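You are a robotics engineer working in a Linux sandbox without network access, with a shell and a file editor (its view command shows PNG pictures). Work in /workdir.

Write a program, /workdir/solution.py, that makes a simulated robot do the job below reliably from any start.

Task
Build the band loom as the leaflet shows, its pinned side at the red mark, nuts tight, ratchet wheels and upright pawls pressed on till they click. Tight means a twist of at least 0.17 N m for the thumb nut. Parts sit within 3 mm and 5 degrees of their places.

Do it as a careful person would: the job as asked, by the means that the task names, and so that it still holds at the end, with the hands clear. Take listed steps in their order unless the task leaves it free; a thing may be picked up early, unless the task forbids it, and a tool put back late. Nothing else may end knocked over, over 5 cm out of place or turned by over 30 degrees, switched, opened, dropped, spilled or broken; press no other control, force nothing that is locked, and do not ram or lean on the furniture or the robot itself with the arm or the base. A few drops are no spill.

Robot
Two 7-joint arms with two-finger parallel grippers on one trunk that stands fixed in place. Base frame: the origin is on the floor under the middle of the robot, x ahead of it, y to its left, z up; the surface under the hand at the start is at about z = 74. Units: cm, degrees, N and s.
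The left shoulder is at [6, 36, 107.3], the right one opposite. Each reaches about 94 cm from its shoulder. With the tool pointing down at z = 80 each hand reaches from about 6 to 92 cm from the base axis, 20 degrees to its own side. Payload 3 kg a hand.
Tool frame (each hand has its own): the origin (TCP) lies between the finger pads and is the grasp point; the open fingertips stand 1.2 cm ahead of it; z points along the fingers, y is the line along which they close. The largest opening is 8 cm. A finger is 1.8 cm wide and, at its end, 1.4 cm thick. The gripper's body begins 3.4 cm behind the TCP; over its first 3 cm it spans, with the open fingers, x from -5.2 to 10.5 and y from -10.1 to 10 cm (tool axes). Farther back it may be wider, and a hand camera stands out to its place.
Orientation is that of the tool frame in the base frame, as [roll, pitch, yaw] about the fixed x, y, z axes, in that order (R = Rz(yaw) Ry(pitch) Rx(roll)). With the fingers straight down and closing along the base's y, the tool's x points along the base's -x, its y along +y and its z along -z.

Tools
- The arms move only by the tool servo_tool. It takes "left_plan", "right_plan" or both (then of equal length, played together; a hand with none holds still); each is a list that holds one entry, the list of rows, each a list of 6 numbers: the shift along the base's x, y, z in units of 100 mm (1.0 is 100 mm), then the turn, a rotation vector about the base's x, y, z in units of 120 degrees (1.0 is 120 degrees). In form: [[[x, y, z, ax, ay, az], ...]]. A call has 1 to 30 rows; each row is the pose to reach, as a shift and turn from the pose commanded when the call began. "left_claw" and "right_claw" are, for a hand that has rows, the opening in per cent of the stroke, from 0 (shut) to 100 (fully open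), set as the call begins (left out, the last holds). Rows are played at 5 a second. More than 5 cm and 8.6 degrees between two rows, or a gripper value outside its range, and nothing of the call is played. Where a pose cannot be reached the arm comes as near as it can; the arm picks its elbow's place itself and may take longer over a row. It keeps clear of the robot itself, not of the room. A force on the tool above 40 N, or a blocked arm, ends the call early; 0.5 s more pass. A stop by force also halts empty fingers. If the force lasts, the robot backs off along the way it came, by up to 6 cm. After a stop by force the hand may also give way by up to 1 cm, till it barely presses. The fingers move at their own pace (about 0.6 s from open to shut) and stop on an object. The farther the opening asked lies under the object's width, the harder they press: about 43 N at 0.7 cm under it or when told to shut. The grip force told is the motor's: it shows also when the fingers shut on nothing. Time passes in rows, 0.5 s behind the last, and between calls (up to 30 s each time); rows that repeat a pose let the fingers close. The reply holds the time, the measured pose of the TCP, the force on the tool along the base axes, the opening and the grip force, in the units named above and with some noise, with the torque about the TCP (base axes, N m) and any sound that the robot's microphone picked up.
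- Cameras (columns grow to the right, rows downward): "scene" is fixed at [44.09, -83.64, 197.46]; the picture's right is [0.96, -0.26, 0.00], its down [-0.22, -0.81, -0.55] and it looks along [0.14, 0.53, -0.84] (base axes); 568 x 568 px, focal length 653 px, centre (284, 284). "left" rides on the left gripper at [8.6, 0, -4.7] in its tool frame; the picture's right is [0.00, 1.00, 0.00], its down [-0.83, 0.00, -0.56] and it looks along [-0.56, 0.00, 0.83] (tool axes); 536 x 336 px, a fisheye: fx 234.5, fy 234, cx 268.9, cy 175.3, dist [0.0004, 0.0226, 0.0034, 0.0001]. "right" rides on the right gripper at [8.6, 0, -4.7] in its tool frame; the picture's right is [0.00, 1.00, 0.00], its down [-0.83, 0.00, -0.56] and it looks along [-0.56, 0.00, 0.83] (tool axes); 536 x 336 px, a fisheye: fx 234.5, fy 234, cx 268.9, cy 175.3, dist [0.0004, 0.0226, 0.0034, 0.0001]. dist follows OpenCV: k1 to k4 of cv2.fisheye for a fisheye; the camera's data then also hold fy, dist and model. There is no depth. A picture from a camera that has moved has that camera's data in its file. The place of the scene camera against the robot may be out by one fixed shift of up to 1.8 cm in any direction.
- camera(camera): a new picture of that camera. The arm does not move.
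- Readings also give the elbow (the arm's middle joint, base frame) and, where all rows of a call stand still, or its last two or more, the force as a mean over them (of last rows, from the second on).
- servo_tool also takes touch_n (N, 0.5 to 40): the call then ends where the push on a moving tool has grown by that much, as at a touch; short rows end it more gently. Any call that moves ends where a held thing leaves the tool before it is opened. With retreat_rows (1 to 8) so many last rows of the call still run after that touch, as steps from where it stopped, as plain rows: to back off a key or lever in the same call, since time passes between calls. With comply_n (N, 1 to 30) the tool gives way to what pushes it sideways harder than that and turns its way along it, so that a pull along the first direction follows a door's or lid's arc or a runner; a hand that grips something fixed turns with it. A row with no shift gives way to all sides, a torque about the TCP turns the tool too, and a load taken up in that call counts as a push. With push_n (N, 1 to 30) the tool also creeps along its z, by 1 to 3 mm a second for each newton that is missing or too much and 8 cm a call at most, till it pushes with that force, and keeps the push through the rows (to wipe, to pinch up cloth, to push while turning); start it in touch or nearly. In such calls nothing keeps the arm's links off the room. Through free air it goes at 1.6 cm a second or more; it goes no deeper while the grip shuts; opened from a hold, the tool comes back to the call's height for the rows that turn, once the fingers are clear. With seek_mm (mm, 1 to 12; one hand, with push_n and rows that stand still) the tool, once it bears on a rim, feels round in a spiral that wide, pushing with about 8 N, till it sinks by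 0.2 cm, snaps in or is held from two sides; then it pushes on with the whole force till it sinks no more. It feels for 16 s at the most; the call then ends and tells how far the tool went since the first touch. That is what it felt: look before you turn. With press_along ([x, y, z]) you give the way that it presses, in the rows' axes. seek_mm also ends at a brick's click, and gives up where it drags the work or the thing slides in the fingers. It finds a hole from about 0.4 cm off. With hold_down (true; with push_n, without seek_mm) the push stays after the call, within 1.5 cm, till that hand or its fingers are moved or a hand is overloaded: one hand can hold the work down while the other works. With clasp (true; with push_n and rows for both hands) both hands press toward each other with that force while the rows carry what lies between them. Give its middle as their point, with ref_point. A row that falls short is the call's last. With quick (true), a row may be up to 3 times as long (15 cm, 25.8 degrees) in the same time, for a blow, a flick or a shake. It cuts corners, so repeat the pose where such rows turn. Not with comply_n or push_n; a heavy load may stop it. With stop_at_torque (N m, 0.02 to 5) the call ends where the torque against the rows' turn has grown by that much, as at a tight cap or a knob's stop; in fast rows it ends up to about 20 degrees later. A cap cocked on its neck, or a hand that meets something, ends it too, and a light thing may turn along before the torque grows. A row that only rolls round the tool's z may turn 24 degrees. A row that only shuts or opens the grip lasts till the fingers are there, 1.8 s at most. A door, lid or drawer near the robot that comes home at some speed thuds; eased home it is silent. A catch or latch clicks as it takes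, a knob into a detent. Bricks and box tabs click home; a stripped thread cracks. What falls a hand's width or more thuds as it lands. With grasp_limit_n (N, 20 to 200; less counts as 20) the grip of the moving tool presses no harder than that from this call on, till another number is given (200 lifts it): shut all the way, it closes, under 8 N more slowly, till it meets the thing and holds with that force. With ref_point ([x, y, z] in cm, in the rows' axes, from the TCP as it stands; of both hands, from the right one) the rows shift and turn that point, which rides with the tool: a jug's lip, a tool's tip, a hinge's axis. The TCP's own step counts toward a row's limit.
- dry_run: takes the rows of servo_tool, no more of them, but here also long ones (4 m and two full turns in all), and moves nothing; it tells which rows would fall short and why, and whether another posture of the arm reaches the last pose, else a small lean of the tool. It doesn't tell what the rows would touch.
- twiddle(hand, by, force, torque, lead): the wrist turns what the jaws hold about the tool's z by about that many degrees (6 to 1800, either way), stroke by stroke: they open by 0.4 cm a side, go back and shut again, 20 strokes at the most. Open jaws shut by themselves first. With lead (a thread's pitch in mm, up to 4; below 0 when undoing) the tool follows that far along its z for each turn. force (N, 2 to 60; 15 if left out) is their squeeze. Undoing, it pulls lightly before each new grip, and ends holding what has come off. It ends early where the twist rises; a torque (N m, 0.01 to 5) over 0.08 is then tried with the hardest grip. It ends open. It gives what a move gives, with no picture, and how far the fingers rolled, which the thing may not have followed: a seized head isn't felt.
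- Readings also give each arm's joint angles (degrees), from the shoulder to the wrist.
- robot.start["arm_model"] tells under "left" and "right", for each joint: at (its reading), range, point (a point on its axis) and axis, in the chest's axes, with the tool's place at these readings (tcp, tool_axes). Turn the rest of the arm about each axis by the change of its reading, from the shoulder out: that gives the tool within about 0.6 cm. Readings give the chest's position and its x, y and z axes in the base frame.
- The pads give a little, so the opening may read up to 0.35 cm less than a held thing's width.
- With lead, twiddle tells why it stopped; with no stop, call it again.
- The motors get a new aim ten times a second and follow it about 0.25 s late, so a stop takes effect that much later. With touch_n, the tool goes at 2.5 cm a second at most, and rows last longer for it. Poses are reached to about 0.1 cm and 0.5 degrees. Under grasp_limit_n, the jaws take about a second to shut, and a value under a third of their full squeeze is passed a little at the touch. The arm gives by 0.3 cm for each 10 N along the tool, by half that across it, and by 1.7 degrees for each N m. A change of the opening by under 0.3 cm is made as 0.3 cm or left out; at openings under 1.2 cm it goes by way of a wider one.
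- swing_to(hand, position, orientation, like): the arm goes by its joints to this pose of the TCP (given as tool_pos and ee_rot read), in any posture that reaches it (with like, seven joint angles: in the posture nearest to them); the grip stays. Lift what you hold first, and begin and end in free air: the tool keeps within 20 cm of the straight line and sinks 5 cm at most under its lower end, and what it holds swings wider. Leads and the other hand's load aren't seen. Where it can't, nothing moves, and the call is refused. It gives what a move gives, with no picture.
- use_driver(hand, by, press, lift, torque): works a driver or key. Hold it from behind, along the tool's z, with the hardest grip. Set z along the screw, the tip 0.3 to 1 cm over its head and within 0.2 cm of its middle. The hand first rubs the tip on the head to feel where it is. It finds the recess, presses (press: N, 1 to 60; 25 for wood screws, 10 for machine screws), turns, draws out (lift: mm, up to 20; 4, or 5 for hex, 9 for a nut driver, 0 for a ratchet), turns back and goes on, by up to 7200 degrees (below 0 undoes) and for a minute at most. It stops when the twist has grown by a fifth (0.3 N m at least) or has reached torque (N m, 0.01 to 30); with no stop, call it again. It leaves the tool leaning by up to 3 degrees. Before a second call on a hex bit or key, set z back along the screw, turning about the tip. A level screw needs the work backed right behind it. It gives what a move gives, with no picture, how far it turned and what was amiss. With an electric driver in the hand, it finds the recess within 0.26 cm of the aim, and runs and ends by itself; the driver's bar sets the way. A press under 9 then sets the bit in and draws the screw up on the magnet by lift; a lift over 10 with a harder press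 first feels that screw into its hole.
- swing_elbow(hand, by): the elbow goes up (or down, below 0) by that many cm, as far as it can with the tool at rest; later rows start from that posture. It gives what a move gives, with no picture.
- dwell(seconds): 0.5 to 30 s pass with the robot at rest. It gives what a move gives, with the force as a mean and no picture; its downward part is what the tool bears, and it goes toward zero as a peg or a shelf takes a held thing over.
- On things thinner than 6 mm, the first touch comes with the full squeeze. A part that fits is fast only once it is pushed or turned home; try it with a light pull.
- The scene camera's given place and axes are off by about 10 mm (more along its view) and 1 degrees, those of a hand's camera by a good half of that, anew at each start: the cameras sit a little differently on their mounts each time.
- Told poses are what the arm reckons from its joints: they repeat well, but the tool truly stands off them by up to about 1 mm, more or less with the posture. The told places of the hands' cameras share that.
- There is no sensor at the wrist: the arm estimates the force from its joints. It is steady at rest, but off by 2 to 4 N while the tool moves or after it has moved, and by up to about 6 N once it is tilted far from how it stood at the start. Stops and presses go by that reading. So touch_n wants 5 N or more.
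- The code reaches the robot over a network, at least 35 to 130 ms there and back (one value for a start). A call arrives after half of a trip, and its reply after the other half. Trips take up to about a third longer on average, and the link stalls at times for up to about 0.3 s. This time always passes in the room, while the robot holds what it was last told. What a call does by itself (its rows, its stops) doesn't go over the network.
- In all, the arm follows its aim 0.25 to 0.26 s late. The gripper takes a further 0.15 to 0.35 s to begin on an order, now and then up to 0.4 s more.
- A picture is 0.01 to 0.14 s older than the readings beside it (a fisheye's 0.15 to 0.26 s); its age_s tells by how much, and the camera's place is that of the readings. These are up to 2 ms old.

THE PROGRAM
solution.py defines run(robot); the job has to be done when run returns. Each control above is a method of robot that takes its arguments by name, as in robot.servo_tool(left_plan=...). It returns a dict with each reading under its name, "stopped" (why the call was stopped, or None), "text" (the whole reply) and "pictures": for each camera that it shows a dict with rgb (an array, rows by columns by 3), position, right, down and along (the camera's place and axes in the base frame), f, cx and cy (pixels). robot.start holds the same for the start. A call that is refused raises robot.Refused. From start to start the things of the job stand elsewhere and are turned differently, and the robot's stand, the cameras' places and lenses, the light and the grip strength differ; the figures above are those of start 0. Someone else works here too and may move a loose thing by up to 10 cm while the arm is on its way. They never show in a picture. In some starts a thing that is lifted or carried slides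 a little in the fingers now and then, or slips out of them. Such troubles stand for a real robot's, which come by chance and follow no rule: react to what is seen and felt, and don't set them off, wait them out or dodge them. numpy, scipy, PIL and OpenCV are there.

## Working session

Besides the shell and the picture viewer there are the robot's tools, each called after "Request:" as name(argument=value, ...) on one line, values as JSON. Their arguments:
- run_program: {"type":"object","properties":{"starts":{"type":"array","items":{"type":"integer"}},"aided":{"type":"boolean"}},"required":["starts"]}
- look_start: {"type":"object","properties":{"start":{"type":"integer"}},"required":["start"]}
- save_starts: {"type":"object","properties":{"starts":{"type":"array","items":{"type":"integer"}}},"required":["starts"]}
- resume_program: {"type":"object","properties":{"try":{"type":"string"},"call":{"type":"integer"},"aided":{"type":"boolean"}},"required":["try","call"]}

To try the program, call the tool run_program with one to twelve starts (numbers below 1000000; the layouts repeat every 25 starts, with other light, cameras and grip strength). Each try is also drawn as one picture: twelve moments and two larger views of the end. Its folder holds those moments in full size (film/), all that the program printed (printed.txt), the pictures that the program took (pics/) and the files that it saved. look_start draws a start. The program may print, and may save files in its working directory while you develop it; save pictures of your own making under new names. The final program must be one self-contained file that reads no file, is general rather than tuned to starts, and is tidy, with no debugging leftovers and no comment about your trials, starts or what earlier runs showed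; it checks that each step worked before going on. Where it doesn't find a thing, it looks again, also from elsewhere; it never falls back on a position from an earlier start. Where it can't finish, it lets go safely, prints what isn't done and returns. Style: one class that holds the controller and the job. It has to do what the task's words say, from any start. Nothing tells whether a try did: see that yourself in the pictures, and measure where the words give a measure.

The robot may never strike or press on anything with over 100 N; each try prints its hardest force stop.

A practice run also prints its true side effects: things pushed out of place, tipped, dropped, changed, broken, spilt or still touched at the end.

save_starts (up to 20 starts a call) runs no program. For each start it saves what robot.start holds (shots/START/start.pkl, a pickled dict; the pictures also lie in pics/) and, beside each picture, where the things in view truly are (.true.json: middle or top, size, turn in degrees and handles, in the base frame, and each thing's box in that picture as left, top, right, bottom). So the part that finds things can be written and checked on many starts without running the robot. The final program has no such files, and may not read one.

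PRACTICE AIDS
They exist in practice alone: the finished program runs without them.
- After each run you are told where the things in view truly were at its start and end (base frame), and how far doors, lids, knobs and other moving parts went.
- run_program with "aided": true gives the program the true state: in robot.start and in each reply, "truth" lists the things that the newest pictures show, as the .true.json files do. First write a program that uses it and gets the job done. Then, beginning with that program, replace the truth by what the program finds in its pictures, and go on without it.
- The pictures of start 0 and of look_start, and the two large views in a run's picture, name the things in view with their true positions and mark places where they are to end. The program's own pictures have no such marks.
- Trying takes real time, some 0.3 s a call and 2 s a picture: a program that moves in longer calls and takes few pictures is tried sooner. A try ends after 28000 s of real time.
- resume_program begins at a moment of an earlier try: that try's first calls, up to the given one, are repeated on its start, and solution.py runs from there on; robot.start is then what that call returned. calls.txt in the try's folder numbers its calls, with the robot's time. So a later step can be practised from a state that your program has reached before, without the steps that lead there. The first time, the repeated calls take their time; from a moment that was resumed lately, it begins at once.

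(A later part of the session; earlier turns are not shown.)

```bash
cd /workdir && cat src/h_builder.py
```

```text
# ---------------------------------------------------------------- the job

# Pairs of lookouts for the two hands: x, y, yaw and lean.
LOOKOUTS = (((57, 50, 0, 0), (57, -22, 0, 0)), ((57, 14, 0, 0), (57, -60, 0, 0)),
            ((72, 8, -180, -18), (74, -52, 180, -18)), ((74, 44, -180, -18), (72, -18, 180, -18)))
PARKING = {"left": pointing_down((42, 48, 104)), "right": pointing_down((42, -48, 104))}
WHOLE_TABLE = (48, 99, -76, 70)
# How far off a thing that stands on the table may be, and how far to search for it.
FLAT, ROUGH = (1, 1, 0.05, 0.1, 0.1, 3), (0.4, 0.4, 0.01, 0.01, 0.01, 2)
HOVER = 4.5


class LoomBuilder:
    """Finds the parts, slides the base to the table's edge and seats the parts in the leaflet's order."""

    def __init__(self, robot):
        self.robot, self.readings = robot, robot.start
        self.aim = {hand: self.tool(hand) for hand in HANDS}
        self.told = {hand: inverse(self.tool(hand)) @ self.camera_pose(robot.start["pictures"][hand]) for hand in HANDS}
        self.mount = {hand: Record(pose=self.told[hand]) for hand in HANDS}
        self.load = dict.fromkeys(HANDS)
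        self.things, self.base, self.table = [], None, None

    # ------------------------------------------------------------ arms and cameras

    def tool(self, hand):
        pose = shift(*self.readings[hand + "_tool_pos"])
        pose[:3, :3] = Rotation.from_euler("xyz", self.readings[hand + "_ee_rot"], degrees=True).as_matrix()
        return pose

    def width(self, hand):
        return self.readings[hand + "_width"]

    @staticmethod
    def camera_pose(picture):
        pose = shift(*picture["position"])
        pose[:3, :3] = Rotation.from_matrix(np.array([picture[k] for k in ("right", "down", "along")]).T).as_matrix()
        return pose

    def note(self, readings):
        """Takes in a reply: held parts go with their hands."""
        self.readings = readings
        for hand, load in self.load.items():
            if load:
                load.part.pose = self.tool(hand) @ load.held

    def play(self, paths, rest=0, **options):
        """Leads hands through poses, and tells whether they came to the end unhindered."""
        count = max(map(len, paths.values())) + rest
        paths = {hand: path + path[-1:] * (count - len(path)) for hand, path in paths.items()}
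        done = 0
        while done < count:
            rows = {hand: np.array([gap(self.aim[hand], pose) for pose in path[done:done + 30]]) for hand, path in paths.items()}
            wide = np.flatnonzero(np.max([np.linalg.norm(r[:, 3:], axis=1) for r in rows.values()], axis=0) > 165)
            size = wide[0] if len(wide) else min(30, count - done)
            plans = {hand + "_plan": [(r[:size] / (10, 10, 10, 120, 120, 120)).tolist()] for hand, r in rows.items()}
            self.note(self.robot.servo_tool(**plans, **options))
            done += size
            stopped = self.readings["stopped"]
            for hand, path in paths.items():
                if not stopped and "push_n" not in options:
                    self.aim[hand] = path[done - 1]
                elif "touch_n" in options and "on the row's line" in stopped:
                    way = unit(gap(self.aim[hand], path[done - 1])[:3])
                    self.aim[hand] = moved(self.aim[hand], way * (gap(self.aim[hand], self.tool(hand))[:3] @ way))
                else:
                    self.aim[hand] = self.tool(hand)
            if stopped:
                return False
        return True

    def go(self, hand, goal, pace=3.0, rest=0, **options):
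        return self.play({hand: stretch_of(hand, self.aim[hand], goal, pace)}, rest, **options)

    def set_fingers(self, width, *hands):
        self.play({hand: [self.aim[hand]] for hand in hands}, **{hand + "_claw": 12.5 * width for hand in hands})

    def travel(self, hand, goal, width=None):
        """Takes a hand over the things to a pose."""
        load = self.load[hand] and self.load[hand].part
        path = route(hand, self.aim[hand], goal, width or self.width(hand), self.things, load)
        options = {} if width is None else {hand + "_claw": 12.5 * width}
        if not self.play({hand: path}, rest=2, **options):
            raise RuntimeError("the %s hand was stopped on its way: %s" % (hand, self.readings["stopped"]))

    def park(self, hand):
        if np.linalg.norm(gap(self.aim[hand], PARKING[hand])) > 5:
            self.travel(hand, PARKING[hand])

    def line_up(self, hand, goal, way):
        """Brings the held part exactly to a pose. It always arrives along the same way, since the joints stick a little."""
        load, aim = self.load[hand], goal
        for _ in range(3):
            tool = aim @ inverse(load.held)
            self.play({hand: stretch_of(hand, self.aim[hand], moved(tool, -0.8 * way), 2.0) + [moved(tool, -0.4 * way), tool]}, rest=2)
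            miss = gap(load.part.pose, goal)
            if np.linalg.norm(np.cross(miss[:3], way)) < 0.04 and np.linalg.norm(miss[3:]) < 0.3 and abs(miss[:3] @ way) < 0.15:
                break
            aim = moved(aim, 0.8 * miss)

    def look(self, hand):
        """A view from a hand's camera. A picture is older than its pose, so it waits till the arm has stopped creeping."""
        for _ in range(3):
            before = self.tool(hand)
            self.note(self.robot.dwell(seconds=0.5))
            if (np.abs(gap(before, self.tool(hand))) < (0.08,) * 3 + (0.15,) * 3).all():
                break
        picture = self.robot.camera(camera=hand)["pictures"][hand]
        shades = [Record(shape=finger_shade(round(self.width(hand), 1)), pose=self.tool(hand)),
                  Record(shape=hand_shape(round(self.width(OTHER[hand]), 1)), pose=self.tool(OTHER[hand]))]
        return Record(rgb=picture["rgb"], image=picture["rgb"].astype(np.float32), dist=np.array(picture["dist"]),
                      focus=np.array([picture["f"], picture["fy"]]), centre=np.array([picture["cx"], picture["cy"]]),
                      tool=self.camera_pose(picture) @ inverse(self.told[hand]), mount=self.mount[hand], shades=shades)

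    # ------------------------------------------------------------ knowing where things are

    def group(self, thing):
        """The things that move together with one, the carrier first."""
        carrier = thing.rack or thing
        return [carrier] + [other for other in self.things if other.rack is carrier]

    def look_round(self):
        views = []
        for spots in LOOKOUTS:
            goals = {hand: pointing_down((x, y, 105), yaw, lean) for hand, (x, y, yaw, lean) in zip(HANDS, spots)}
            self.play({hand: stretch_of(hand, self.aim[hand], goals[hand]) for hand in HANDS}, rest=2)
            views += [self.look(hand) for hand in HANDS]
        return views

    def find(self, views, kind):
        """Adds the likeliest new thing of a kind, with what stands in it, and gives that group."""
        first = new_thing(kind, lying(0, 0, 0))
        group = [first] + [new_thing(inside, first.pose @ offset, first) for inside, offset in RACKED.get(kind, ())]
        put_at(group, likeliest(views, self.things, group, WHOLE_TABLE)[1])
        self.things += group
        return group

    def survey(self):
        """Finds the table and all things on it, and how the hands' cameras truly sit."""
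        views, mounts = self.look_round(), list(self.mount.values())
        for mount in mounts:
            mount.table = table_colour([view for view in views if view.mount is mount])
        large = [self.find(views, kind) for kind in ("base", "panel rack", "board rack", "cradle")]
        for mount in mounts:
            fit([view for view in views if view.mount is mount], self.things, large[:1], FLAT, (0.3, 0.3, 0.01, 0.01, 0.01, 0.7), [mount])
        for group in large[1:]:
            fit(views, self.things, [group], FLAT, ROUGH)
        fit(views, self.things, large, FLAT, None, mounts)
        for kind in ["rail", "wheel", "pawl"] * 2 + ["nut"] * 4:
            fit(views, self.things, [self.find(views, kind)], FLAT, ROUGH)
        fit(views, self.things, [[thing] for thing in self.things], FLAT, None, mounts)
        pinned, plain = large[1][1:]
        if pins_seen(views, self.things, plain) > pins_seen(views, self.things, pinned):
            pinned.pose, plain.pose = plain.pose, pinned.pose
        self.base, self.table = large[0][0], table_outline(views, self.things)

    def refit(self, views, thing):
        """Corrects the place of a standing thing, and tells whether it is about where it was thought to be."""
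        group, before = self.group(thing), (thing.rack or thing).pose
        found = fit(views, self.things, [group], FLAT, ROUGH)[0]
        if found.share > 0.5 and colour_share(views, self.things, thing)[0] > 0.3:
            return True
        put_at(group, before)
        return False

    def refit_load(self, hand, views):
        """Corrects where the held part sits in the fingers."""
        load = self.load[hand]
        frame = Record(shape=hand_shape(0.0), pose=self.tool(hand))
        found = fit(views, self.things, [[frame, load.part]], (0.08, 0.03, 0.05, 0.1, 0.2, 0.2), (0.08, 0.02, 0.05, 0.01, 0.2, 0.1))[0]
        load.held = inverse(self.tool(hand)) @ load.part.pose
        return found

    # ------------------------------------------------------------ taking and leaving

    def pick(self, part, plan):
        """Takes a part and lifts it out of what it stands in. Tells whether that worked."""
        hand, width = plan.hand, WIDTH[part.kind]
        self.park(OTHER[hand])
        self.travel(hand, part.pose @ plan.take @ shift(z=-HOVER), width + GAPE)
        if not self.refit([self.look(hand)], part):
            raise RuntimeError("the %s is not where it was" % part.kind)
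        tool = part.pose @ plan.take
        self.go(hand, tool @ shift(z=-HOVER + 0.5))
        if self.go(hand, tool, 0.5, touch_n=9):
            self.set_fingers(0, hand)
            if -0.45 < self.width(hand) - width < 0.25:
                off = gap(inverse(plan.take), inverse(self.tool(hand)) @ part.pose) * (1, 0, 1, 0, 1, 0)
                part.rack, self.load[hand] = None, Record(part=part, held=moved(inverse(plan.leave), off))
                self.go(hand, moved(self.aim[hand], 2.5 * UP), 0.8)
                return True
            self.set_fingers(width + GAPE, hand)
        self.go(hand, tool @ shift(z=-HOVER))
        return False

    def let_go(self, hand):
        """Opens the fingers a little and draws them off the part."""
        self.load[hand] = None
        self.set_fingers(self.width(hand) + GAPE + 0.1, hand)
        self.go(hand, self.aim[hand] @ shift(z=-HOVER), 1.5, rest=2)

    def set_down(self, hand, goal):
        """Stands the held part on the table."""
        load = self.load[hand]
        self.travel(hand, moved(goal, 1.5 * UP) @ inverse(load.held))
        self.refit_load(hand, [self.look(hand)])
        self.go(hand, moved(goal, 0.5 * UP) @ inverse(load.held))
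        self.go(hand, moved(goal, -0.1 * UP) @ inverse(load.held), 0.2, touch_n=6)
        self.let_go(hand)
        load.part.pose = goal

    def fetch(self, parts, goals, hands=HANDS):
        """Takes one of some parts in a grip that serves at one of some goals, by way of a rest on the table
        if need be. Gives the plan of that carry."""
        for _ in range(6):
            near = np.array([self.base.pose[0, 3] + 8, self.base.pose[1, 3] / 2])
            plans = [(plan_carry(part, goals, self.things, free_places(part, self.things, self.table, near), hands), part) for part in parts]
            plan, part = min(plans, key=lambda pair: pair[0].cost if pair[0] else np.inf)
            if plan is None:
                break
            if self.pick(part, plan):
                if any(plan.goal is goal for goal in goals):
                    return plan
                self.set_down(plan.hand, plan.goal)
        raise RuntimeError("no %s could be taken" % parts[0].kind)

    # ------------------------------------------------------------ the building site

    def slide_base(self, path):
        """Draws the base along a path, with each hand on a stud."""
        others = [thing for thing in self.things if thing is not self.base]
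        grips_ = plan_slide(path, others)
        for hand in HANDS:
            self.travel(hand, self.base.pose @ grips_[hand] @ shift(z=-HOVER), 2.5)
        if not self.refit([self.look(hand) for hand in HANDS], self.base):
            raise RuntimeError("the base is not where it was")
        self.play({hand: stretch_of(hand, self.aim[hand], self.base.pose @ grips_[hand], 0.8) for hand in HANDS}, touch_n=9)
        self.set_fingers(0, *HANDS)
        path = slide_of(self.base.pose, path[-1])
        self.play({hand: [pose @ grips_[hand] for pose in path] for hand in HANDS}, rest=1)
        self.base.pose = path[-1]
        self.set_fingers(2.5, *HANDS)
        self.play({hand: stretch_of(hand, self.aim[hand], self.aim[hand] @ shift(z=-HOVER), 1.5) for hand in HANDS}, rest=2)
        self.refit([self.look(hand) for hand in HANDS], self.base)

    def prepare_site(self):
        """Brings the base to the table's edge, red mark to the front, where both hands can work all round it."""
        y = self.base.pose[1, 3]
        edge = max(min(x for x in np.arange(40, 70, 0.25) if cv2.pointPolygonTest(self.table, (x, y + side), False) >= 0)
                   for side in (-16, 16))
        path = slide_of(self.base.pose, lying(edge + 7.3, y, -90))
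        for thing in [thing for thing in self.things if thing.kind in WIDTH and thing.rack is None]:
            if min(footprint_room(self.base, pose, cloud([thing])) for pose in path) < 2.5:
                ghosts = [new_thing("base", pose) for pose in path[::4]]
                places = free_places(thing, self.things + ghosts, self.table, (68, 70) if thing.kind == "rail" else thing.pose[:2, 3])
                plan = self.fetch([thing], list(islice(places, 10)))
                self.set_down(plan.hand, plan.goal)
        self.slide_base(path)

    # ------------------------------------------------------------ seating parts

    def insert(self, hand, seat):
        """Lowers the held part into its seat. Tells whether it went home."""
        load = self.load[hand]
        entry = ENTRY[load.part.kind]
        self.travel(hand, self.base.pose @ seat @ shift(z=entry + 1.0) @ inverse(load.held))
        for _ in range(3):
            views = [self.look(hand)]
            self.refit_load(hand, views)
            fit(views, self.things, [self.group(self.base)], (0.3, 0.3, 0.1, 0.1, 0.1, 1), (0.15, 0.15, 0.03, 0.01, 0.01, 0.3))
            goal = self.base.pose @ seat
            self.line_up(hand, goal @ shift(z=entry + 0.4), -UP)
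            start = self.aim[hand]
            self.go(hand, moved(start, -UP * (entry + 0.55)), 0.25, touch_n=7)
            if (inverse(goal) @ load.part.pose)[2, 3] > 0.3:
                self.play({hand: [self.aim[hand]] * 3}, seek_mm=3, push_n=8, press_along=[0, 0, -1])
            if (inverse(goal) @ load.part.pose)[2, 3] < 0.3:
                return True
            self.go(hand, moved(start, 0.6 * UP), 1.0, rest=2)
        return False

    def assemble(self, kind, seat):
        loose = [thing for thing in self.things if thing.kind == kind and thing.rack is not self.base]
        plan = self.fetch(loose, [self.base.pose @ seat])
        part = self.load[plan.hand].part
        if not self.insert(plan.hand, seat):
            raise RuntimeError("the %s did not go in" % kind)
        self.let_go(plan.hand)
        part.rack, part.pose = self.base, self.base.pose @ seat

    def build(self):
        self.survey()
        self.prepare_site()
        for kind, seat in SEATS:
            self.assemble(kind, seat)


def run(robot):
    LoomBuilder(robot).build()
```

```bash
cd /workdir && cat src/c_camera.py src/d_fit.py
```

```text
# ---------------------------------------------------------------- cameras

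def to_pixels(view, local):
    """The pixels of points given in the camera's own axes."""
    if view.dist is None:
        scale = 1 / np.maximum(local[..., 2], 1e-3)
    else:
        across = np.maximum(np.hypot(local[..., 0], local[..., 1]), 1e-9)
        angle = np.arctan2(across, local[..., 2])
        scale = angle * np.polyval(np.append(view.dist[::-1], 1), angle ** 2) / across
    return local[..., :2] * scale[..., None] * view.focus + view.centre


def to_rays(view, pixels):
    """Unit rays, in the camera's own axes, through pixels."""
    flat = (np.asarray(pixels, float) - view.centre) / view.focus
    if view.dist is None:
        return unit(np.concatenate([flat, np.ones(flat.shape[:-1] + (1,))], -1))
    bent = np.maximum(np.linalg.norm(flat, axis=-1, keepdims=True), 1e-9)
    angle = bent
    for _ in range(6):
        angle = bent / np.polyval(np.append(view.dist[::-1], 1), angle ** 2)
    return np.concatenate([flat / bent * np.sin(angle), np.cos(angle)], -1)


def eye(view):
    """The pose of the camera that took a view."""
    return view.tool @ view.mount.pose


def project(view, points):
    return to_pixels(view, carry(inverse(eye(view)), points))


def on_level(view, pixels, height):
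    """Where the rays through pixels meet a level plane."""
    camera = eye(view)
    way = to_rays(view, pixels) @ camera[:3, :3].T
    return camera[:3, 3] + way * ((height - camera[2, 3]) / np.minimum(way[..., 2:], -1e-3))


def sample(image, pixels, border=cv2.BORDER_REPLICATE):
    pixels = pixels.astype(np.float32)
    return cv2.remap(image, pixels[..., 0], pixels[..., 1], cv2.INTER_LINEAR, borderMode=border)


def in_picture(view, pixels, margin=4):
    rows, columns = view.rgb.shape[:2]
    inside = ((pixels > margin) & (pixels < (columns - 1 - margin, rows - 1 - margin))).all(-1)
    return inside if view.dist is None else inside & (np.linalg.norm(pixels - view.centre, axis=-1) < 262 - margin)


# ---------------------------------------------------------------- fitting shapes to pictures

REACH_PX, STEP_PX = 14.0, 0.5
MOUNT_SPREAD = (0.5, 0.5, 0.9, 0.5, 0.5, 0.5)
OFFSETS = np.arange(-REACH_PX, REACH_PX + STEP_PX / 2, STEP_PX)


def outline(shape, camera):
    """The edge samples of a shape that face a camera at this place in the shape's frame."""
    found = [shape.edges]
    for k in shape.round:
        along = np.eye(3)[shape.axis[k]]
        flat = (camera - shape.middle[k]) * (1 - along)
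        radius, distance = shape.half[k] @ (1 - along) / 2, np.linalg.norm(flat)
        if distance > 1.2 * radius:
            for side in (-1, 1):
                out = flat * radius / distance ** 2 + side * np.cross(along, flat / distance) * np.sqrt(1 - (radius / distance) ** 2)
                middle, half = shape.middle[k] + radius * out, shape.half[k] * along
                edge = line(middle - half, middle + half, flat, -flat, shape.pitch)
                edge[:, 2:] += 1e-3 * out
                found.append(edge[depth_in(shape, edge[:, 0] + 0.004 * out).min(1) > 0])
    edges = np.concatenate(found)
    return edges[(((camera - edges[:, :1]) * edges[:, 2:]).sum(2) > 0).any(1)]


def hidden(points, camera, things, own=None, grow=0.12):
    """Which points the things hide from a camera. A thing has a shape and a pose."""
    shut = np.zeros(len(points), bool)
    for thing in things:
        shape, back = thing.shape, inverse(thing.pose)
        start = carry(back, camera)
        way = carry(back, points) - start
        bounds = Record(middle=(shape.low + shape.high)[None] / 2, half=(shape.high - shape.low)[None] / 2, axis=np.array([-1]))
        near = np.flatnonzero(~shut & (ray_hits(bounds, start, way, grow)[:, 0] < 1))
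        if len(near):
            hit = ray_hits(shape, start, way[near], -0.003 if thing is own else grow).min(1)
            shut[near] = (1 - hit) * np.linalg.norm(way[near], axis=1) > (0.05 if thing is own else 4 * grow)
    return shut


def trace(view, things, thing, frame):
    """The visible edge samples of a thing in a view, how sharply the picture changes across each, and how
    they move with a step of the frame or of the camera."""
    shape, pose = thing.shape, thing.pose
    camera = eye(view)
    edges = outline(shape, carry(inverse(pose), camera[:3, 3]))
    to_camera = inverse(camera) @ pose
    pixels = to_pixels(view, carry(to_camera, edges[:, 0]))
    keep = in_picture(view, pixels)
    keep[keep] = ~hidden(carry(pose, edges[keep, 0]), camera[:3, 3], view.shades + things, thing)
    edges, pixels = edges[keep], pixels[keep]
    if len(edges) < 4:
        return None
    local = carry(to_camera, edges[:, 0])
    slopes = np.stack([to_pixels(view, local + 1e-3 * axis) - pixels for axis in np.eye(3)], 2) / 1e-3
    along = np.einsum("nij,nj->ni", slopes, edges[:, 1] @ to_camera[:3, :3].T)
    span = np.linalg.norm(along, axis=1) * shape.pitch
    along = unit(along)
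    normal = along[:, ::-1] * (1, -1)
    outward = np.einsum("nij,nj->ni", slopes, edges[:, 2:].sum(1) @ to_camera[:3, :3].T)
    normal *= np.where((outward * normal).sum(1) < 0, -1, 1)[:, None]
    weight = np.clip(span / 3, 0.05, 1)
    first, second = cKDTree(pixels).query_pairs(5, output_type="ndarray").T
    apart = np.abs(((pixels[first] - pixels[second]) * normal[first]).sum(1))
    crowded = (apart > 0.5) & (apart < 2.6) & (np.abs((normal[first] * normal[second]).sum(1)) > 0.96)
    weight[np.concatenate([first[crowded], second[crowded]])] *= 0.15
    spots = pixels[:, None] + OFFSETS[:, None] * normal[:, None]
    colour = sum(sample(view.image, spots + side * along[:, None]) for side in (-1, 0, 1)) / 3
    change = np.zeros(colour.shape[:2])
    change[:, 1:-1] = np.linalg.norm(colour[:, 2:] - colour[:, :-2], axis=2)
    pull = np.einsum("ni,nij->nj", normal, slopes)
    to_frame = inverse(frame) @ camera
    own = pull @ to_frame[:3, :3].T
    return Record(pixels=pixels, weight=weight, change=change, view=view,
                  by_thing=np.hstack([own, np.radians(np.cross(carry(to_frame, local), own))]),
                  by_camera=-np.hstack([pull, np.radians(np.cross(local, pull))]))


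def nearest_edge(change, expected, window):
    """For each sample the offset of the best edge near the expected one, and how clear that edge is."""
    peak = np.zeros_like(change)
    peak[:, 1:-1] = change[:, 1:-1] * (change[:, 1:-1] >= change[:, :-2]) * (change[:, 1:-1] > change[:, 2:])
    merit = np.sqrt(peak) * np.maximum(0, 1 - ((OFFSETS - expected[:, None]) / window) ** 2)
    rows, best = np.arange(len(change)), np.clip(merit.argmax(1), 2, len(OFFSETS) - 3)
    before, top, after = (change[rows, best + k] for k in (-2, 0, 2))
    fine = np.clip((before - after) / np.minimum(before - 2 * top + after, -1e-6), -1, 1)
    return OFFSETS[best] + fine * STEP_PX, np.clip((top - 2.5) / 8, 0, 1) * (merit.max(1) > 0)


def search(change, weight, slope, spread, tries=1500):
    """The step of the unknowns, within about twice their spread, that lays the samples on the most edges."""
    chosen = np.random.default_rng(0).choice(len(weight), min(len(weight), 300), replace=False, p=weight / weight.sum())
    change, slope = np.sqrt(change[chosen]).astype(np.float32), slope[chosen] * spread
    chance = np.random.default_rng(1)
    best, rows = np.zeros((1, len(spread))), np.arange(len(chosen))
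    reach = np.sqrt((slope ** 2).sum(1).mean())
    for scale in (1.0, 0.4, 0.15):
        blur = np.clip(0.3 * reach * scale, 0.3, 2.0) / STEP_PX
        smooth = cv2.GaussianBlur(change, (2 * int(2 * blur) + 3, 1), blur)
        smooth -= smooth.mean(1, keepdims=True)
        smooth[:, [0, -1]] = 0
        pool = np.vstack([best, best[chance.integers(len(best), size=tries)] + scale * chance.normal(size=(tries, len(spread)))])
        index = np.clip(np.rint((pool @ slope.T + REACH_PX) / STEP_PX).astype(int), 0, len(OFFSETS) - 1)
        merit = smooth[rows, index].mean(1) - 0.004 * (pool ** 2).sum(1)
        best = pool[np.argsort(-merit)[:8]]
    return best[0] * spread


def settle(change, weight, slope, spread, offset, start, windows):
    """Robust least squares for a step of the unknowns. The prior lies at -offset with the given spread."""
    step = start
    for window in windows:
        found, clear = nearest_edge(change, slope @ step, window)
        for _ in range(3):
            miss = found - slope @ step
            trust = weight * clear / (1 + (miss / (0.25 * window)) ** 2) ** 2 / 0.8 ** 2
            normal = slope.T @ (slope * trust[:, None]) + np.diag(spread ** -2.0)
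            step = np.linalg.solve(normal, slope.T @ (trust * found) - offset / spread ** 2)
    return step, (np.abs(found - slope @ step) < 1.0) * clear, np.sqrt(np.diag(np.linalg.inv(normal)))


def fit(views, things, groups, spread, rough=None, mounts=()):
    """Moves each group of things, as one body, till its edges lie on those in the views. Spread tells how far
    off each group may be, rough how far to search for it first. Camera mounts that are given are corrected
    too; once no search is needed, the fingertips in the pictures help with that.
    Gives for each group the share of its edges that were found, their number and the doubt that is left."""
    spreads = np.concatenate([spread] * len(groups) + [MOUNT_SPREAD] * len(mounts))
    total = np.zeros(len(spreads))
    for stage, windows in enumerate([(6, 4), (4, 2.5), (2.5, 1.5)][0 if mounts or rough is not None else 1:]):
        traces = [(k, trace(view, things, thing, group[0].pose)) for k, group in enumerate(groups) for thing in group for view in views]
        if mounts and rough is None:
            traces += [(-1, trace(view, [], view.shades[0], view.tool)) for view in views]
        traces = [(k, t) for k, t in traces if t is not None]
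        if not traces:
            return [Record(share=0.0, support=0.0, doubt=np.array(spread)) for _ in groups]
        change, weight = np.vstack([t.change for _, t in traces]), np.concatenate([t.weight for _, t in traces])
        owner = np.concatenate([np.full(len(t.weight), k) for k, t in traces])
        slope = np.vstack([np.hstack([t.by_thing * (j == k) for j in range(len(groups))]
                                     + [t.by_camera * (t.view.mount is mount) for mount in mounts]) for k, t in traces])
        start = np.zeros(len(spreads))
        if stage == 0 and rough is not None:
            wide = np.concatenate([rough] * len(groups) + [MOUNT_SPREAD] * len(mounts))
            start = search(change, weight, slope, wide)
            total -= start
        step, met, doubt = settle(change, weight, slope, spreads, total, start, windows)
        total += step
        for group, own in zip(groups, step.reshape(-1, 6)):
            put_at(group, group[0].pose @ nudge(own))
        for mount, own in zip(mounts, step.reshape(-1, 6)[len(groups):]):
            mount.pose = mount.pose @ nudge(own)
    return [Record(share=met @ (weight * (owner == k)) / max(weight @ (owner == k), 1e-6), support=met @ (weight * (owner == k)),
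                   doubt=doubt[6 * k:6 * k + 6]) for k in range(len(groups))]
```

```bash
cd /workdir && cat src/e_find.py src/f_arms.py
```

```text
# ---------------------------------------------------------------- finding things by colour

# Means and spreads of log red/green, log blue/green and log brightness, all against the table's colour.
TINTS = {"table": ((0.0, 0.0, -0.1), (0.06, 0.06, 0.35)), "brown": ((0.41, -0.08, -0.15), (0.08, 0.07, 0.3)),
         "red": ((1.25, 0.1, 0.25), (0.3, 0.1, 0.35)), "orange": ((0.6, -0.24, 0.0), (0.09, 0.09, 0.35)),
         "blue": ((-0.45, 0.72, 0.05), (0.17, 0.17, 0.35)), "pale": ((0.29, -0.22, 0.3), (0.06, 0.08, 0.3)),
         "teal": ((-0.5, 0.12, -0.4), (0.2, 0.07, 0.35)), "black": ((0.12, 0.1, -1.1), (0.09, 0.09, 0.3)),
         "grey": ((0.13, 0.1, 0.2), (0.05, 0.05, 0.35)), "brass": ((0.34, -0.78, 0.25), (0.12, 0.18, 0.45))}
CELL = 0.3
# The heights in its own frame at which each kind is looked for, and its main colour.
LOOKS = {"base": ((1.9,), "brown"), "pinned": ((8.2, 4.0), "pale"), "plain": ((8.2, 4.0), "pale"),
         "heddle": ((13.0, 4.0), "teal"), "board": ((4.6, 2.8), "orange"), "warp": ((0.5,), "red"), "cloth": ((0.5,), "blue"),
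         "roller": ((0.2,), "orange"), "rail": ((1.0,), "brown"), "wheel": ((0.6,), "black"), "pawl": ((0.9,), "red"),
         "nut": ((0.9,), "brass"), "panel rack": ((), "grey"), "board rack": ((2.1,), "grey"), "cradle": ((3.2,), "grey")}
# The turn about the upright after which a kind looks the same again.
PERIOD = {"board": 180, "heddle": 180, "roller": 180, "rail": 180, "wheel": 15, "nut": 15}
# What stands in each rack, and where.
RACKED = {"panel rack": [("pinned", lying(0, -3, 0, 1.8)), ("plain", lying(0, 3, 180, 1.8))],
          "board rack": [("heddle", lying(4.8, 0, 0, 0.4)), ("board", lying(-0.05, 0, 0, 0.4)), ("board", lying(-4.7, 0, 0, 0.4))],
          "cradle": [("warp", lying(-8.3, 0, 0, 2.95)), ("cloth", lying(-2.3, 0, 0, 2.95)),
                     ("roller", lying(3.7, 0, 0, 2.95)), ("roller", lying(8.7, 0, 0, 2.95))]}


def level_grid(box, height, cell=CELL):
    x, y = np.meshgrid(np.arange(box[0], box[1], cell), np.arange(box[2], box[3], cell))
    return np.stack([x, y, np.full_like(x, height)], -1)


def table_colour(views):
    colours = []
    for view in views:
        pixels = project(view, level_grid((58, 95, -65, 65), TABLE, 1.0))
        colours.append(sample(view.image, pixels)[in_picture(view, pixels)] + 1)
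    colours = np.concatenate(colours)
    green = colours[:, 1] / colours[:, 0]
    return np.median(colours[(green > np.percentile(green, 50)) & (green < np.percentile(green, 90))], axis=0)


def tints(view):
    """For each named colour, how likely each pixel is to show it."""
    if not hasattr(view, "tints"):
        log = np.log((cv2.GaussianBlur(view.image, (3, 3), 0.7) + 1) / view.mount.table)
        traits = np.stack([log[..., 0] - log[..., 1], log[..., 2] - log[..., 1], log.max(2)], -1)
        odds = {name: (1 + (((traits - mean) / spread) ** 2).sum(2) / 6) ** -4 for name, (mean, spread) in TINTS.items()}
        total = sum(odds.values()) + 0.003
        view.tints = {name: (value / total).astype(np.float32) for name, value in odds.items()}
    return view.tints


def unexplained(view, things):
    """A mask of the pixels that show none of the things."""
    rows, columns = view.rgb.shape[:2]
    pixels = np.stack(np.meshgrid(np.arange(1, columns, 3), np.arange(1, rows, 3)), -1)
    camera = eye(view)
    far = carry(camera, 150 * to_rays(view, pixels.reshape(-1, 2)))
    free = in_picture(view, pixels) & ~hidden(far, camera[:3, 3], view.shades + things).reshape(pixels.shape[:2])
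    return cv2.resize(free.astype(np.float32), (columns, rows))


def plan_of(views, masks, grid, stuffs):
    """For each colour, how well the views agree that it is found at the points of a grid."""
    sums, total = dict.fromkeys(stuffs, 0.0), 0.1
    for view, mask in zip(views, masks):
        pixels = project(view, grid)
        weight = sample(mask, pixels, cv2.BORDER_CONSTANT) * np.minimum(1, 35 / np.linalg.norm(grid - eye(view)[:3, 3], axis=2)) ** 3
        total = total + weight
        for stuff in stuffs:
            sums[stuff] = sums[stuff] + weight * sample(tints(view)[stuff], pixels)
    return {stuff: (value / total).astype(np.float32) for stuff, value in sums.items()}


def stencil(thing, offset, height, patch):
    """For each colour, the weights that a level cut through a thing gives to a patch of the plan."""
    depth = depth_in(thing.shape, carry(inverse(offset), patch.reshape(-1, 3)) * (1, 1, 0) + (0, 0, height))
    inside, stuff = depth.min(1).reshape(patch.shape[:2]) < 0.02, thing.shape.stuff[depth.argmin(1)].reshape(patch.shape[:2])
    away = cv2.distanceTransform((~inside).astype(np.uint8), cv2.DIST_L2, 3) * CELL
    cuts = {s: inside & (stuff == s) for s in TINTS if (inside & (stuff == s)).sum() > 8}
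    weights = {s: cut / cut.sum() / len(cuts) for s, cut in cuts.items()}
    ring = (away > 0.4) & (away < 1.3)
    weights[LOOKS[thing.kind][1]] -= 0.6 * ring / ring.sum()
    return weights


def likeliest(views, others, group, box):
    """The merit and the pose of the place in a box where the colours of a group show best, its first thing
    standing upright at the height it has now. What the other things explain is left out."""
    level = group[0].pose[2, 3]
    offsets = [inverse(group[0].pose) @ thing.pose for thing in group]
    size = max(np.hypot(*carry(offset, thing.shape.skin)[:, :2].T).max() for thing, offset in zip(group, offsets))
    size = np.ceil((size + 1.3) / CELL) * CELL
    patch = level_grid((-size, size + CELL / 2, -size, size + CELL / 2), 0.0)
    masks = [unexplained(view, others) for view in views]
    layers = []
    for thing, offset in zip(group, offsets):
        for height in LOOKS[thing.kind][0]:
            weights = stencil(thing, offset, height, patch)
            grid = level_grid(box, level + offset[2, 3] + height)
            layers.append([(plan, weights[stuff]) for stuff, plan in plan_of(views, masks, grid, weights).items()])
    best = (-1.0, group[0].pose)
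    for yaw in np.arange(0, PERIOD.get(group[0].kind, 360), np.clip(45 / size, 2.5, 10)):
        twist = cv2.getRotationMatrix2D((len(patch) // 2,) * 2, -float(yaw), 1)
        merit = sum(cv2.filter2D(plan, -1, cv2.warpAffine(weights, twist, patch.shape[:2]), borderType=cv2.BORDER_CONSTANT)
                    for layer in layers for plan, weights in layer) / len(layers)
        if merit.max() > best[0]:
            best = (float(merit.max()), lying(*grid.reshape(-1, 3)[merit.argmax(), :2], yaw, level))
    return best


def colour_share(views, things, thing):
    """How much of what the views should show of a thing has the thing's colours, and how many samples tell."""
    shape, found = thing.shape, []
    middle = shape.middle[depth_in(shape, shape.skin).argmin(1)]
    inner = shape.skin + np.clip(middle - shape.skin, -0.2, 0.2)
    for view in views:
        camera, points = eye(view)[:3, 3], carry(thing.pose, inner)
        pixels = project(view, points)
        keep = in_picture(view, pixels) & ~hidden(points, camera, view.shades + [t for t in things if t is not thing])
        start = carry(inverse(thing.pose), camera)
        stuffs = shape.stuff[ray_hits(shape, start, inner - start).argmin(1)]
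        for stuff in set(stuffs[keep]) & set(TINTS):
            found += list(sample(tints(view)[stuff], pixels[None, keep & (stuffs == stuff)])[0])
    return float(np.sum(found) / max(len(found), 1)), len(found)


def pins_seen(views, things, panel):
    """How much brass shows where a panel would have its pins."""
    points = carry(panel.pose, [(u, v, PIN_W - SLAB) for u in (-PIN_U, PIN_U) for v in (-1.2, -1.45, -1.7)])
    others = [thing for thing in things if thing is not panel] + [Record(shape=SHAPES["plain"], pose=panel.pose)]
    found = []
    for view in views:
        pixels = project(view, points)
        keep = in_picture(view, pixels) & ~hidden(points, eye(view)[:3, 3], others + view.shades, grow=0.05)
        found += list(sample(tints(view)["brass"], pixels[None])[0][keep])
    return np.sum(found) / max(len(found), 1)


def table_outline(views, things):
    """The polygon round the bare table top."""
    grid = level_grid((40, 100, -95, 95), TABLE, 0.5)
    bare = plan_of(views, [unexplained(view, things) for view in views], grid, ["table"])["table"] > 0.5
    bare = cv2.morphologyEx(bare.astype(np.uint8), cv2.MORPH_OPEN, np.ones((5, 5), np.uint8))
    _, labels, sizes, _ = cv2.connectedComponentsWithStats(bare)
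    return cv2.convexHull(grid[labels == 1 + sizes[1:, cv2.CC_STAT_AREA].argmax()][:, :2].astype(np.float32))


def new_thing(kind, pose, rack=None):
    """A thing of the job. Its rack is what it stands in and moves with; the base is the rack of seated parts."""
    return Record(kind=kind, shape=SHAPES[kind], pose=pose, rack=rack)


def put_at(group, pose):
    """Moves a group of things as one body, so that the first has this pose."""
    change = pose @ np.linalg.inv(group[0].pose)
    for thing in group:
        thing.pose = change @ thing.pose

# ---------------------------------------------------------------- arms

SHOULDER = {"left": np.array([6.0, 36.0, 107.3]), "right": np.array([6.0, -36.0, 107.3])}
SPIN_RANGE = {"left": (-209.0, 119.0), "right": (-119.0, 209.0)}
UPPER_ARM, FOREARM, STRETCH = 32.66, 39.27, 71.1


def wrist(hand, tool):
    """The middle of the wrist as seen from the shoulder, and the level way out to the tool."""
    along = tool[:3, 2]
    flange = tool[:3, 3] - 20.7 * along - SHOULDER[hand]
    out = unit(flange - (flange @ along) * along)
    return flange - 8.8 * out, out


def spin(hand, tool):
    """How far the last joint is turned from where the camera faces the shoulder."""
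    out = wrist(hand, tool)[1]
    middle = np.mean(SPIN_RANGE[hand])
    return middle + wrap(np.degrees(np.arctan2(-out @ tool[:3, 1], -out @ tool[:3, 0])) - middle)


def reaches(hand, tool, spare=0.0):
    low, high = SPIN_RANGE[hand]
    return np.linalg.norm(wrist(hand, tool)[0]) < STRETCH - spare and low + 8 < spin(hand, tool) < high - 8


def within_reach(hand, tool):
    """The pose drawn in toward the shoulder as far as the arm's length demands."""
    for _ in range(3):
        centre = wrist(hand, tool)[0]
        tool = moved(tool, -unit(centre * (1, 1, 0)) * max(0.0, np.linalg.norm(centre) - STRETCH))
    return tool


def stretch_of(hand, start, end, pace=4.5, twist=7.5):
    """Poses from start to end in even steps. A long turn goes the way round that the last joint allows."""
    def bearing(tool):
        flat = tool[:2, 3] - SHOULDER[hand][:2]
        return np.degrees(np.arctan2(flat[1], flat[0])) + spin(hand, tool)

    step = gap(start, end)
    yaw = bearing(end) - bearing(start) if max(start[2, 2], end[2, 2]) < -0.5 else 0.0
    yaw = yaw if abs(yaw) > 90 else 0.0
    step[3:] = gap(start, turn(z=-yaw) @ end)[3:]
    count = int(max(1, np.ceil(np.linalg.norm(step[:3]) / pace), np.ceil((np.linalg.norm(step[3:]) + abs(yaw)) / twist)))
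    return [moved(moved(start, step * share), np.array([0, 0, 0, 0, 0, yaw * share])) for share in np.arange(1, count + 1) / count]
```

```bash
cd /workdir && cat src/g_plan.py
```

```text
# ---------------------------------------------------------------- planning grips and paths

FACING = turn(x=90)
# The parts in the leaflet's order, each with its seat in the loom's frame.
SEATS = ([("pinned", lying(0, -ROW, 0, SLAB)), ("plain", lying(0, ROW, 180, SLAB))]
         + [("board", shift(u, 0, SLAB)) for u in (BOARD_U, -BOARD_U)] + [("heddle", shift(0, 0, SLAB))]
         + [("roller", shift(u, 0, ROLLER_W)) for u in (-ROLLER_U, ROLLER_U)]
         + [("warp", shift(-BEAM_U, 0, BEAM_W)), ("cloth", shift(BEAM_U, 0, BEAM_W))]
         + [("rail", shift(0, v, PANEL_TOP)) for v in (ROW, -ROW)]
         + [("nut", shift(u, v, RAIL_TOP)) for u, v in STUDS]
         + [("wheel", shift(u, -5.6, BEAM_W) @ FACING) for u in (-BEAM_U, BEAM_U)]
         + [("pawl", shift(u, -5.5, PIN_W) @ FACING @ turn(z=90)) for u in (-PIN_U, PIN_U)])
# For each kind: its width in the fingers, how far it goes into its seat, and its height when on the table.
WIDTH = {"pinned": 1.5, "plain": 1.5, "board": 0.8, "heddle": 0.6, "roller": 1.4, "warp": 3.8, "cloth": 3.0,
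         "rail": 1.5, "nut": 2.4, "wheel": 2.2, "pawl": 1.8}
ENTRY = {"pinned": 1.4, "plain": 1.4, "board": 8.5, "heddle": 8.5, "roller": 0.95, "warp": 1.3, "cloth": 1.3,
         "rail": 2.5, "nut": 1.3, "wheel": 1.4, "pawl": 1.1}
REST = {"pinned": 1.4, "plain": 1.4, "board": 0.0, "heddle": 0.0, "roller": 0.7, "warp": 1.9, "cloth": 1.5,
        "rail": 0.0, "nut": 0.0, "wheel": 0.0, "pawl": 0.0}
ROLLING = ("roller", "warp", "cloth")
GAPE = 1.1
FOREARM_SHAPE = make_shape([block(5.0, (-6, 13), 5.0, "arm", 1), block((-30, 0), (-6, 13), 4.5, "arm")], plain=(0, 1))


@lru_cache
def grips(kind):
    """The ways to hold a kind, each as a cost and the tool's pose in the kind's frame."""
    def over(point, yaws, leans, cost=0.0, floor=None):
        for yaw in yaws:
            for lean in leans:
                tips = 1.2 * np.cos(np.radians(lean)) + 0.9 * abs(np.sin(np.radians(lean)))
                height = point[2] if floor is None else floor + tips
                yield cost + abs(lean) / 10, pointing_down((point[0], point[1], height), yaw, lean)

    if kind in ("pinned", "plain"):
        options = [over((u, 0, 7.3), (0, 180), (0, 7, 14, -7, -14, -25, -35), abs(u) / 2) for u in (0, 2, -2, 6.8, -6.8)]
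    elif kind == "board":
        options = [over((0, 0, 4.9), (90, -90), (0, 8, -8)), over((0, -4.2, 4.6), (-90,), (-35, -45)),
                   over((0, -4.2, 4.6), (90,), (33, 40))]
    elif kind == "heddle":
        options = [over((0, 0, 14.3), (90, -90), (0, 8, 16, 24, -12, -24, -36))]
    elif kind in ROLLING:
        options = [over((0, v, max(0.3, 1.45 - REST[kind])), (90, -90), (0, 10, -10, -20, -30), abs(v) / 2) for v in (0, 1.2, -1.2)]
    elif kind == "rail":
        options = [over((u, 0, 0), (0, 180), (0, 8, -10, -20), abs(u) / 8, 0.3) for u in (0, 3, -3, 6.5, -6.5)]
    elif kind == "nut":
        options = [over((0, 0, 0), (0,), (0, 10, 20, -15, -30), 0, 0.25)]
    elif kind == "wheel":
        options = [over((0, 0, 0), (0,), (0, 10, 18, -15, -25), 0, 0.95), over((0.9, 0, 0), (0,), (-28, -36, -44), 1, 0.95)]
    else:
        options = [over((-0.5, 0, 0), (180, 0), (0, 10, 18, -15, -30), 0, 0.3)]
    return [option for group in options for option in group]


@lru_cache
def likenesses(kind):
    """The turns after which a kind is as it was, each with a cost, the cheapest first."""
    rolls = (0, 12, -12, 22, -22, 32, -32, 42, -42) if kind in ROLLING else (0,)
    return [(abs(roll) / 20, turn(z=yaw) @ turn(y=roll)) for roll in rolls for yaw in range(0, 360, PERIOD.get(kind, 360))]


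def cloud(things):
    return np.vstack([carry(thing.pose, thing.shape.skin) for thing in things])


def room(shape, pose, points):
    """The distance from a shape to the nearest of some points, up to 3."""
    local = carry(inverse(pose), points)
    local = local[((local > shape.low - 3) & (local < shape.high + 3)).all(1)]
    return min(3.0, depth_in(shape, local).min(initial=3.0))


def hand_room(hand, tool, width, points):
    """The distance from a gripper and its forearm to the table and to some points."""
    shape, centre = hand_shape(round(width, 1)), wrist(hand, tool)[0]
    length, along = np.linalg.norm(centre), unit(centre)
    bend = (UPPER_ARM ** 2 - FOREARM ** 2 + length ** 2) / (2 * length)
    elbow = along * bend + unit(UP - along[2] * along) * np.sqrt(max(0.0, UPPER_ARM ** 2 - bend ** 2))
    back = unit(elbow - centre)
    side = unit(np.cross(UP, -back))
    back = back @ turn(*(12 * side))[:3, :3].T
    frame = shift(*(SHOULDER[hand] + centre))
    frame[:3, :3] = np.array([-back, side, np.cross(side, back)]).T
    forearm = room(FOREARM_SHAPE, frame, points)
    return min(forearm, room(shape, tool, points), carry(tool, shape.skin)[:, 2].min() - TABLE)


def hold_cost(hand, part, pose, hold, points):
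    """The cost of a hold on a part that is at a pose, or inf. The open hand has to come and go along its
    fingers, the shut one along the part's way into its seat."""
    tool, out, width = pose @ hold, pose[:3, 2], WIDTH[part.kind]
    level = out[2] < 0.5
    if level and (tool[2, 0] < 0.9 or tool[2, 2] > 0.02) or not level and not reaches(hand, tool):
        return np.inf
    if part.kind == "nut" and pose[2, 3] > TABLE + 1 and tool[2, 2] > -0.999:
        return np.inf
    both, clear = np.vstack([points, carry(pose, part.shape.skin)]), 3.0
    for way, opening, obstacles in ((-tool[:3, 2], width + GAPE, both), (out, width, points)):
        for back in (0.0, 1.0, 2.5, 4.0):
            clear = min(clear, hand_room(hand, moved(tool, way * back), opening, obstacles) + 0.15 * min(back, 1))
            if clear < 0.12:
                return np.inf
    if level:
        return 10 * abs(tool[2, 1])
    strain = max(0.0, np.linalg.norm(wrist(hand, tool)[0]) - STRETCH + 2.5) / 2
    return strain + max(0.0, 1 - clear) + abs(spin(hand, tool) - np.mean(SPIN_RANGE[hand])) / 400


def holds(part, pose, points, choices):
    """For each choice of hand and grip that works on a part at a pose: its cost and the tool's pose in the part's frame."""
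    found = {}
    for hand, number in choices:
        price, grip = grips(part.kind)[number]
        best = np.inf
        for cost, likeness in likenesses(part.kind):
            if cost < best:
                cost += hold_cost(hand, part, pose, likeness @ grip, points)
                if cost < best:
                    best, found[hand, number] = cost, (cost + price / 2, likeness @ grip)
    return found


def cheapest(taking, leaving, goal):
    """The best carry that is among both sets of holds, or None."""
    shared = [Record(hand=key[0], take=taking[key][1], leave=leaving[key][1], goal=goal, cost=taking[key][0] + leaving[key][0])
              for key in leaving if key in taking]
    return min(shared, key=lambda plan: plan.cost, default=None)


def plan_carry(part, goals, things, rests=(), hands=HANDS):
    """The next carry that brings a part toward the first of some goals that can be had, or None. If no single
    grip serves at both ends, the carry goes to one of the rests, where the part can be taken anew."""
    points = cloud([thing for thing in things if thing is not part])
    choices = [(hand, number) for hand in HANDS for number in range(len(grips(part.kind)))]
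    taking, leaving = holds(part, part.pose, points, choices), {}
    for goal in goals:
        leaving = holds(part, goal, points, [choice for choice in (choices if rests else taking) if choice[0] in hands])
        plan = cheapest(taking, leaving, goal)
        if plan:
            return plan
    relays = []
    for rest in islice(rests, 250) if taking and leaving else ():
        second = cheapest(holds(part, rest, points, sorted(leaving, key=lambda key: leaving[key][0])[:3]), leaving, goals[-1])
        first = second and cheapest(taking, holds(part, rest, points, taking), rest)
        if first:
            first.cost += second.cost + 10
            relays.append(first)
        if len(relays) == 3:
            break
    return min(relays, key=lambda plan: plan.cost, default=None)


def free_places(part, things, table, near):
    """Poses in which a part can rest on the table, well clear of the things, the nearest to a point first."""
    others = cKDTree(cloud([thing for thing in things if thing is not part])[:, :2])
    spots = level_grid((45, 86, -75, 75), TABLE + REST[part.kind], 4.0).reshape(-1, 3)
    for x, y, z in sorted(spots, key=lambda spot: np.linalg.norm(spot[:2] - near)):
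        for yaw in range(0, PERIOD.get(part.kind, 360), 90):
            pose = lying(x, y, yaw, z)
            corners = carry(pose, [(a[0], b[1], 0) for a in (part.shape.low, part.shape.high) for b in (part.shape.low, part.shape.high)])
            if (min(cv2.pointPolygonTest(table, tuple(corner[:2]), True) for corner in corners) > 2.0
                    and others.query(carry(pose, part.shape.skin)[:, :2])[0].min() > 3.5):
                yield pose


def route(hand, start, goal, width, things, load=None):
    """Poses that lead a hand and its load from start to goal, over the things at the lowest safe level."""
    points = cloud([thing for thing in things if thing is not load])
    held = load and inverse(start) @ load.pose

    def safe(tool):
        return hand_room(hand, tool, width, points) > 1.3 and (load is None or room(load.shape, tool @ held, points) > 1.5)

    for level in np.arange(min(start[2, 3], goal[2, 3]), 112, 2.0):
        first, last = (within_reach(hand, moved(pose, UP * max(0.0, level - pose[2, 3]))) for pose in (start, goal))
        if all(safe(within_reach(hand, tool)) for tool in [first] + stretch_of(hand, first, last, 1.5, 6.0)):
            break
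    pace = 3.5 if load else 4.5
    path = stretch_of(hand, start, first, pace) + [first] if first[2, 3] > start[2, 3] + 0.1 else []
    path += [within_reach(hand, tool) for tool in stretch_of(hand, first, last, pace)]
    return path + ([last] + stretch_of(hand, last, goal, 3.0) if last[2, 3] > goal[2, 3] + 0.1 else [goal])


def footprint_room(base, pose, points):
    return room(base.shape, pose, points * (1, 1, 0) + (0, 0, TABLE + 1))


def slide_of(start, end):
    """Poses in which the base slides over the table from start to end."""
    step = gap(start, end)
    count = int(max(1, np.ceil(np.linalg.norm(step[:3]) + abs(step[5]) / 4)))
    return [moved(start, step * share) for share in np.arange(count + 1) / count]


def plan_slide(path, things):
    """For each hand a hold on a stud that serves along a path of the base, or None."""
    points, found = cloud(things), {hand: [] for hand in HANDS}
    for hand in HANDS:
        for u, v in STUDS:
            for lean in (0, 15, 30):
                for yaw in range(0, 360, 30):
                    hold = pointing_down((u, v, STUD_TOP - 2.0), yaw, lean)
                    tools = [pose @ hold for pose in path[::-4] + path[:1]]
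                    spins = [spin(hand, tool) for tool in tools]
                    if (all(reaches(hand, tool, 0.5) for tool in tools) and np.ptp(spins) < 200
                            and min(hand_room(hand, tool, 2.5, points) for tool in tools) > 1):
                        strain = max(np.linalg.norm(wrist(hand, tool)[0]) for tool in tools)
                        found[hand].append((lean + strain + np.abs(spins).max() / 20, u, hold))
    pairs = [(left[0] + right[0], {"left": left[2], "right": right[2]})
             for left in found["left"] for right in found["right"] if left[1] != right[1]]
    return min(pairs, key=lambda pair: pair[0], default=(0, None))[1]
```

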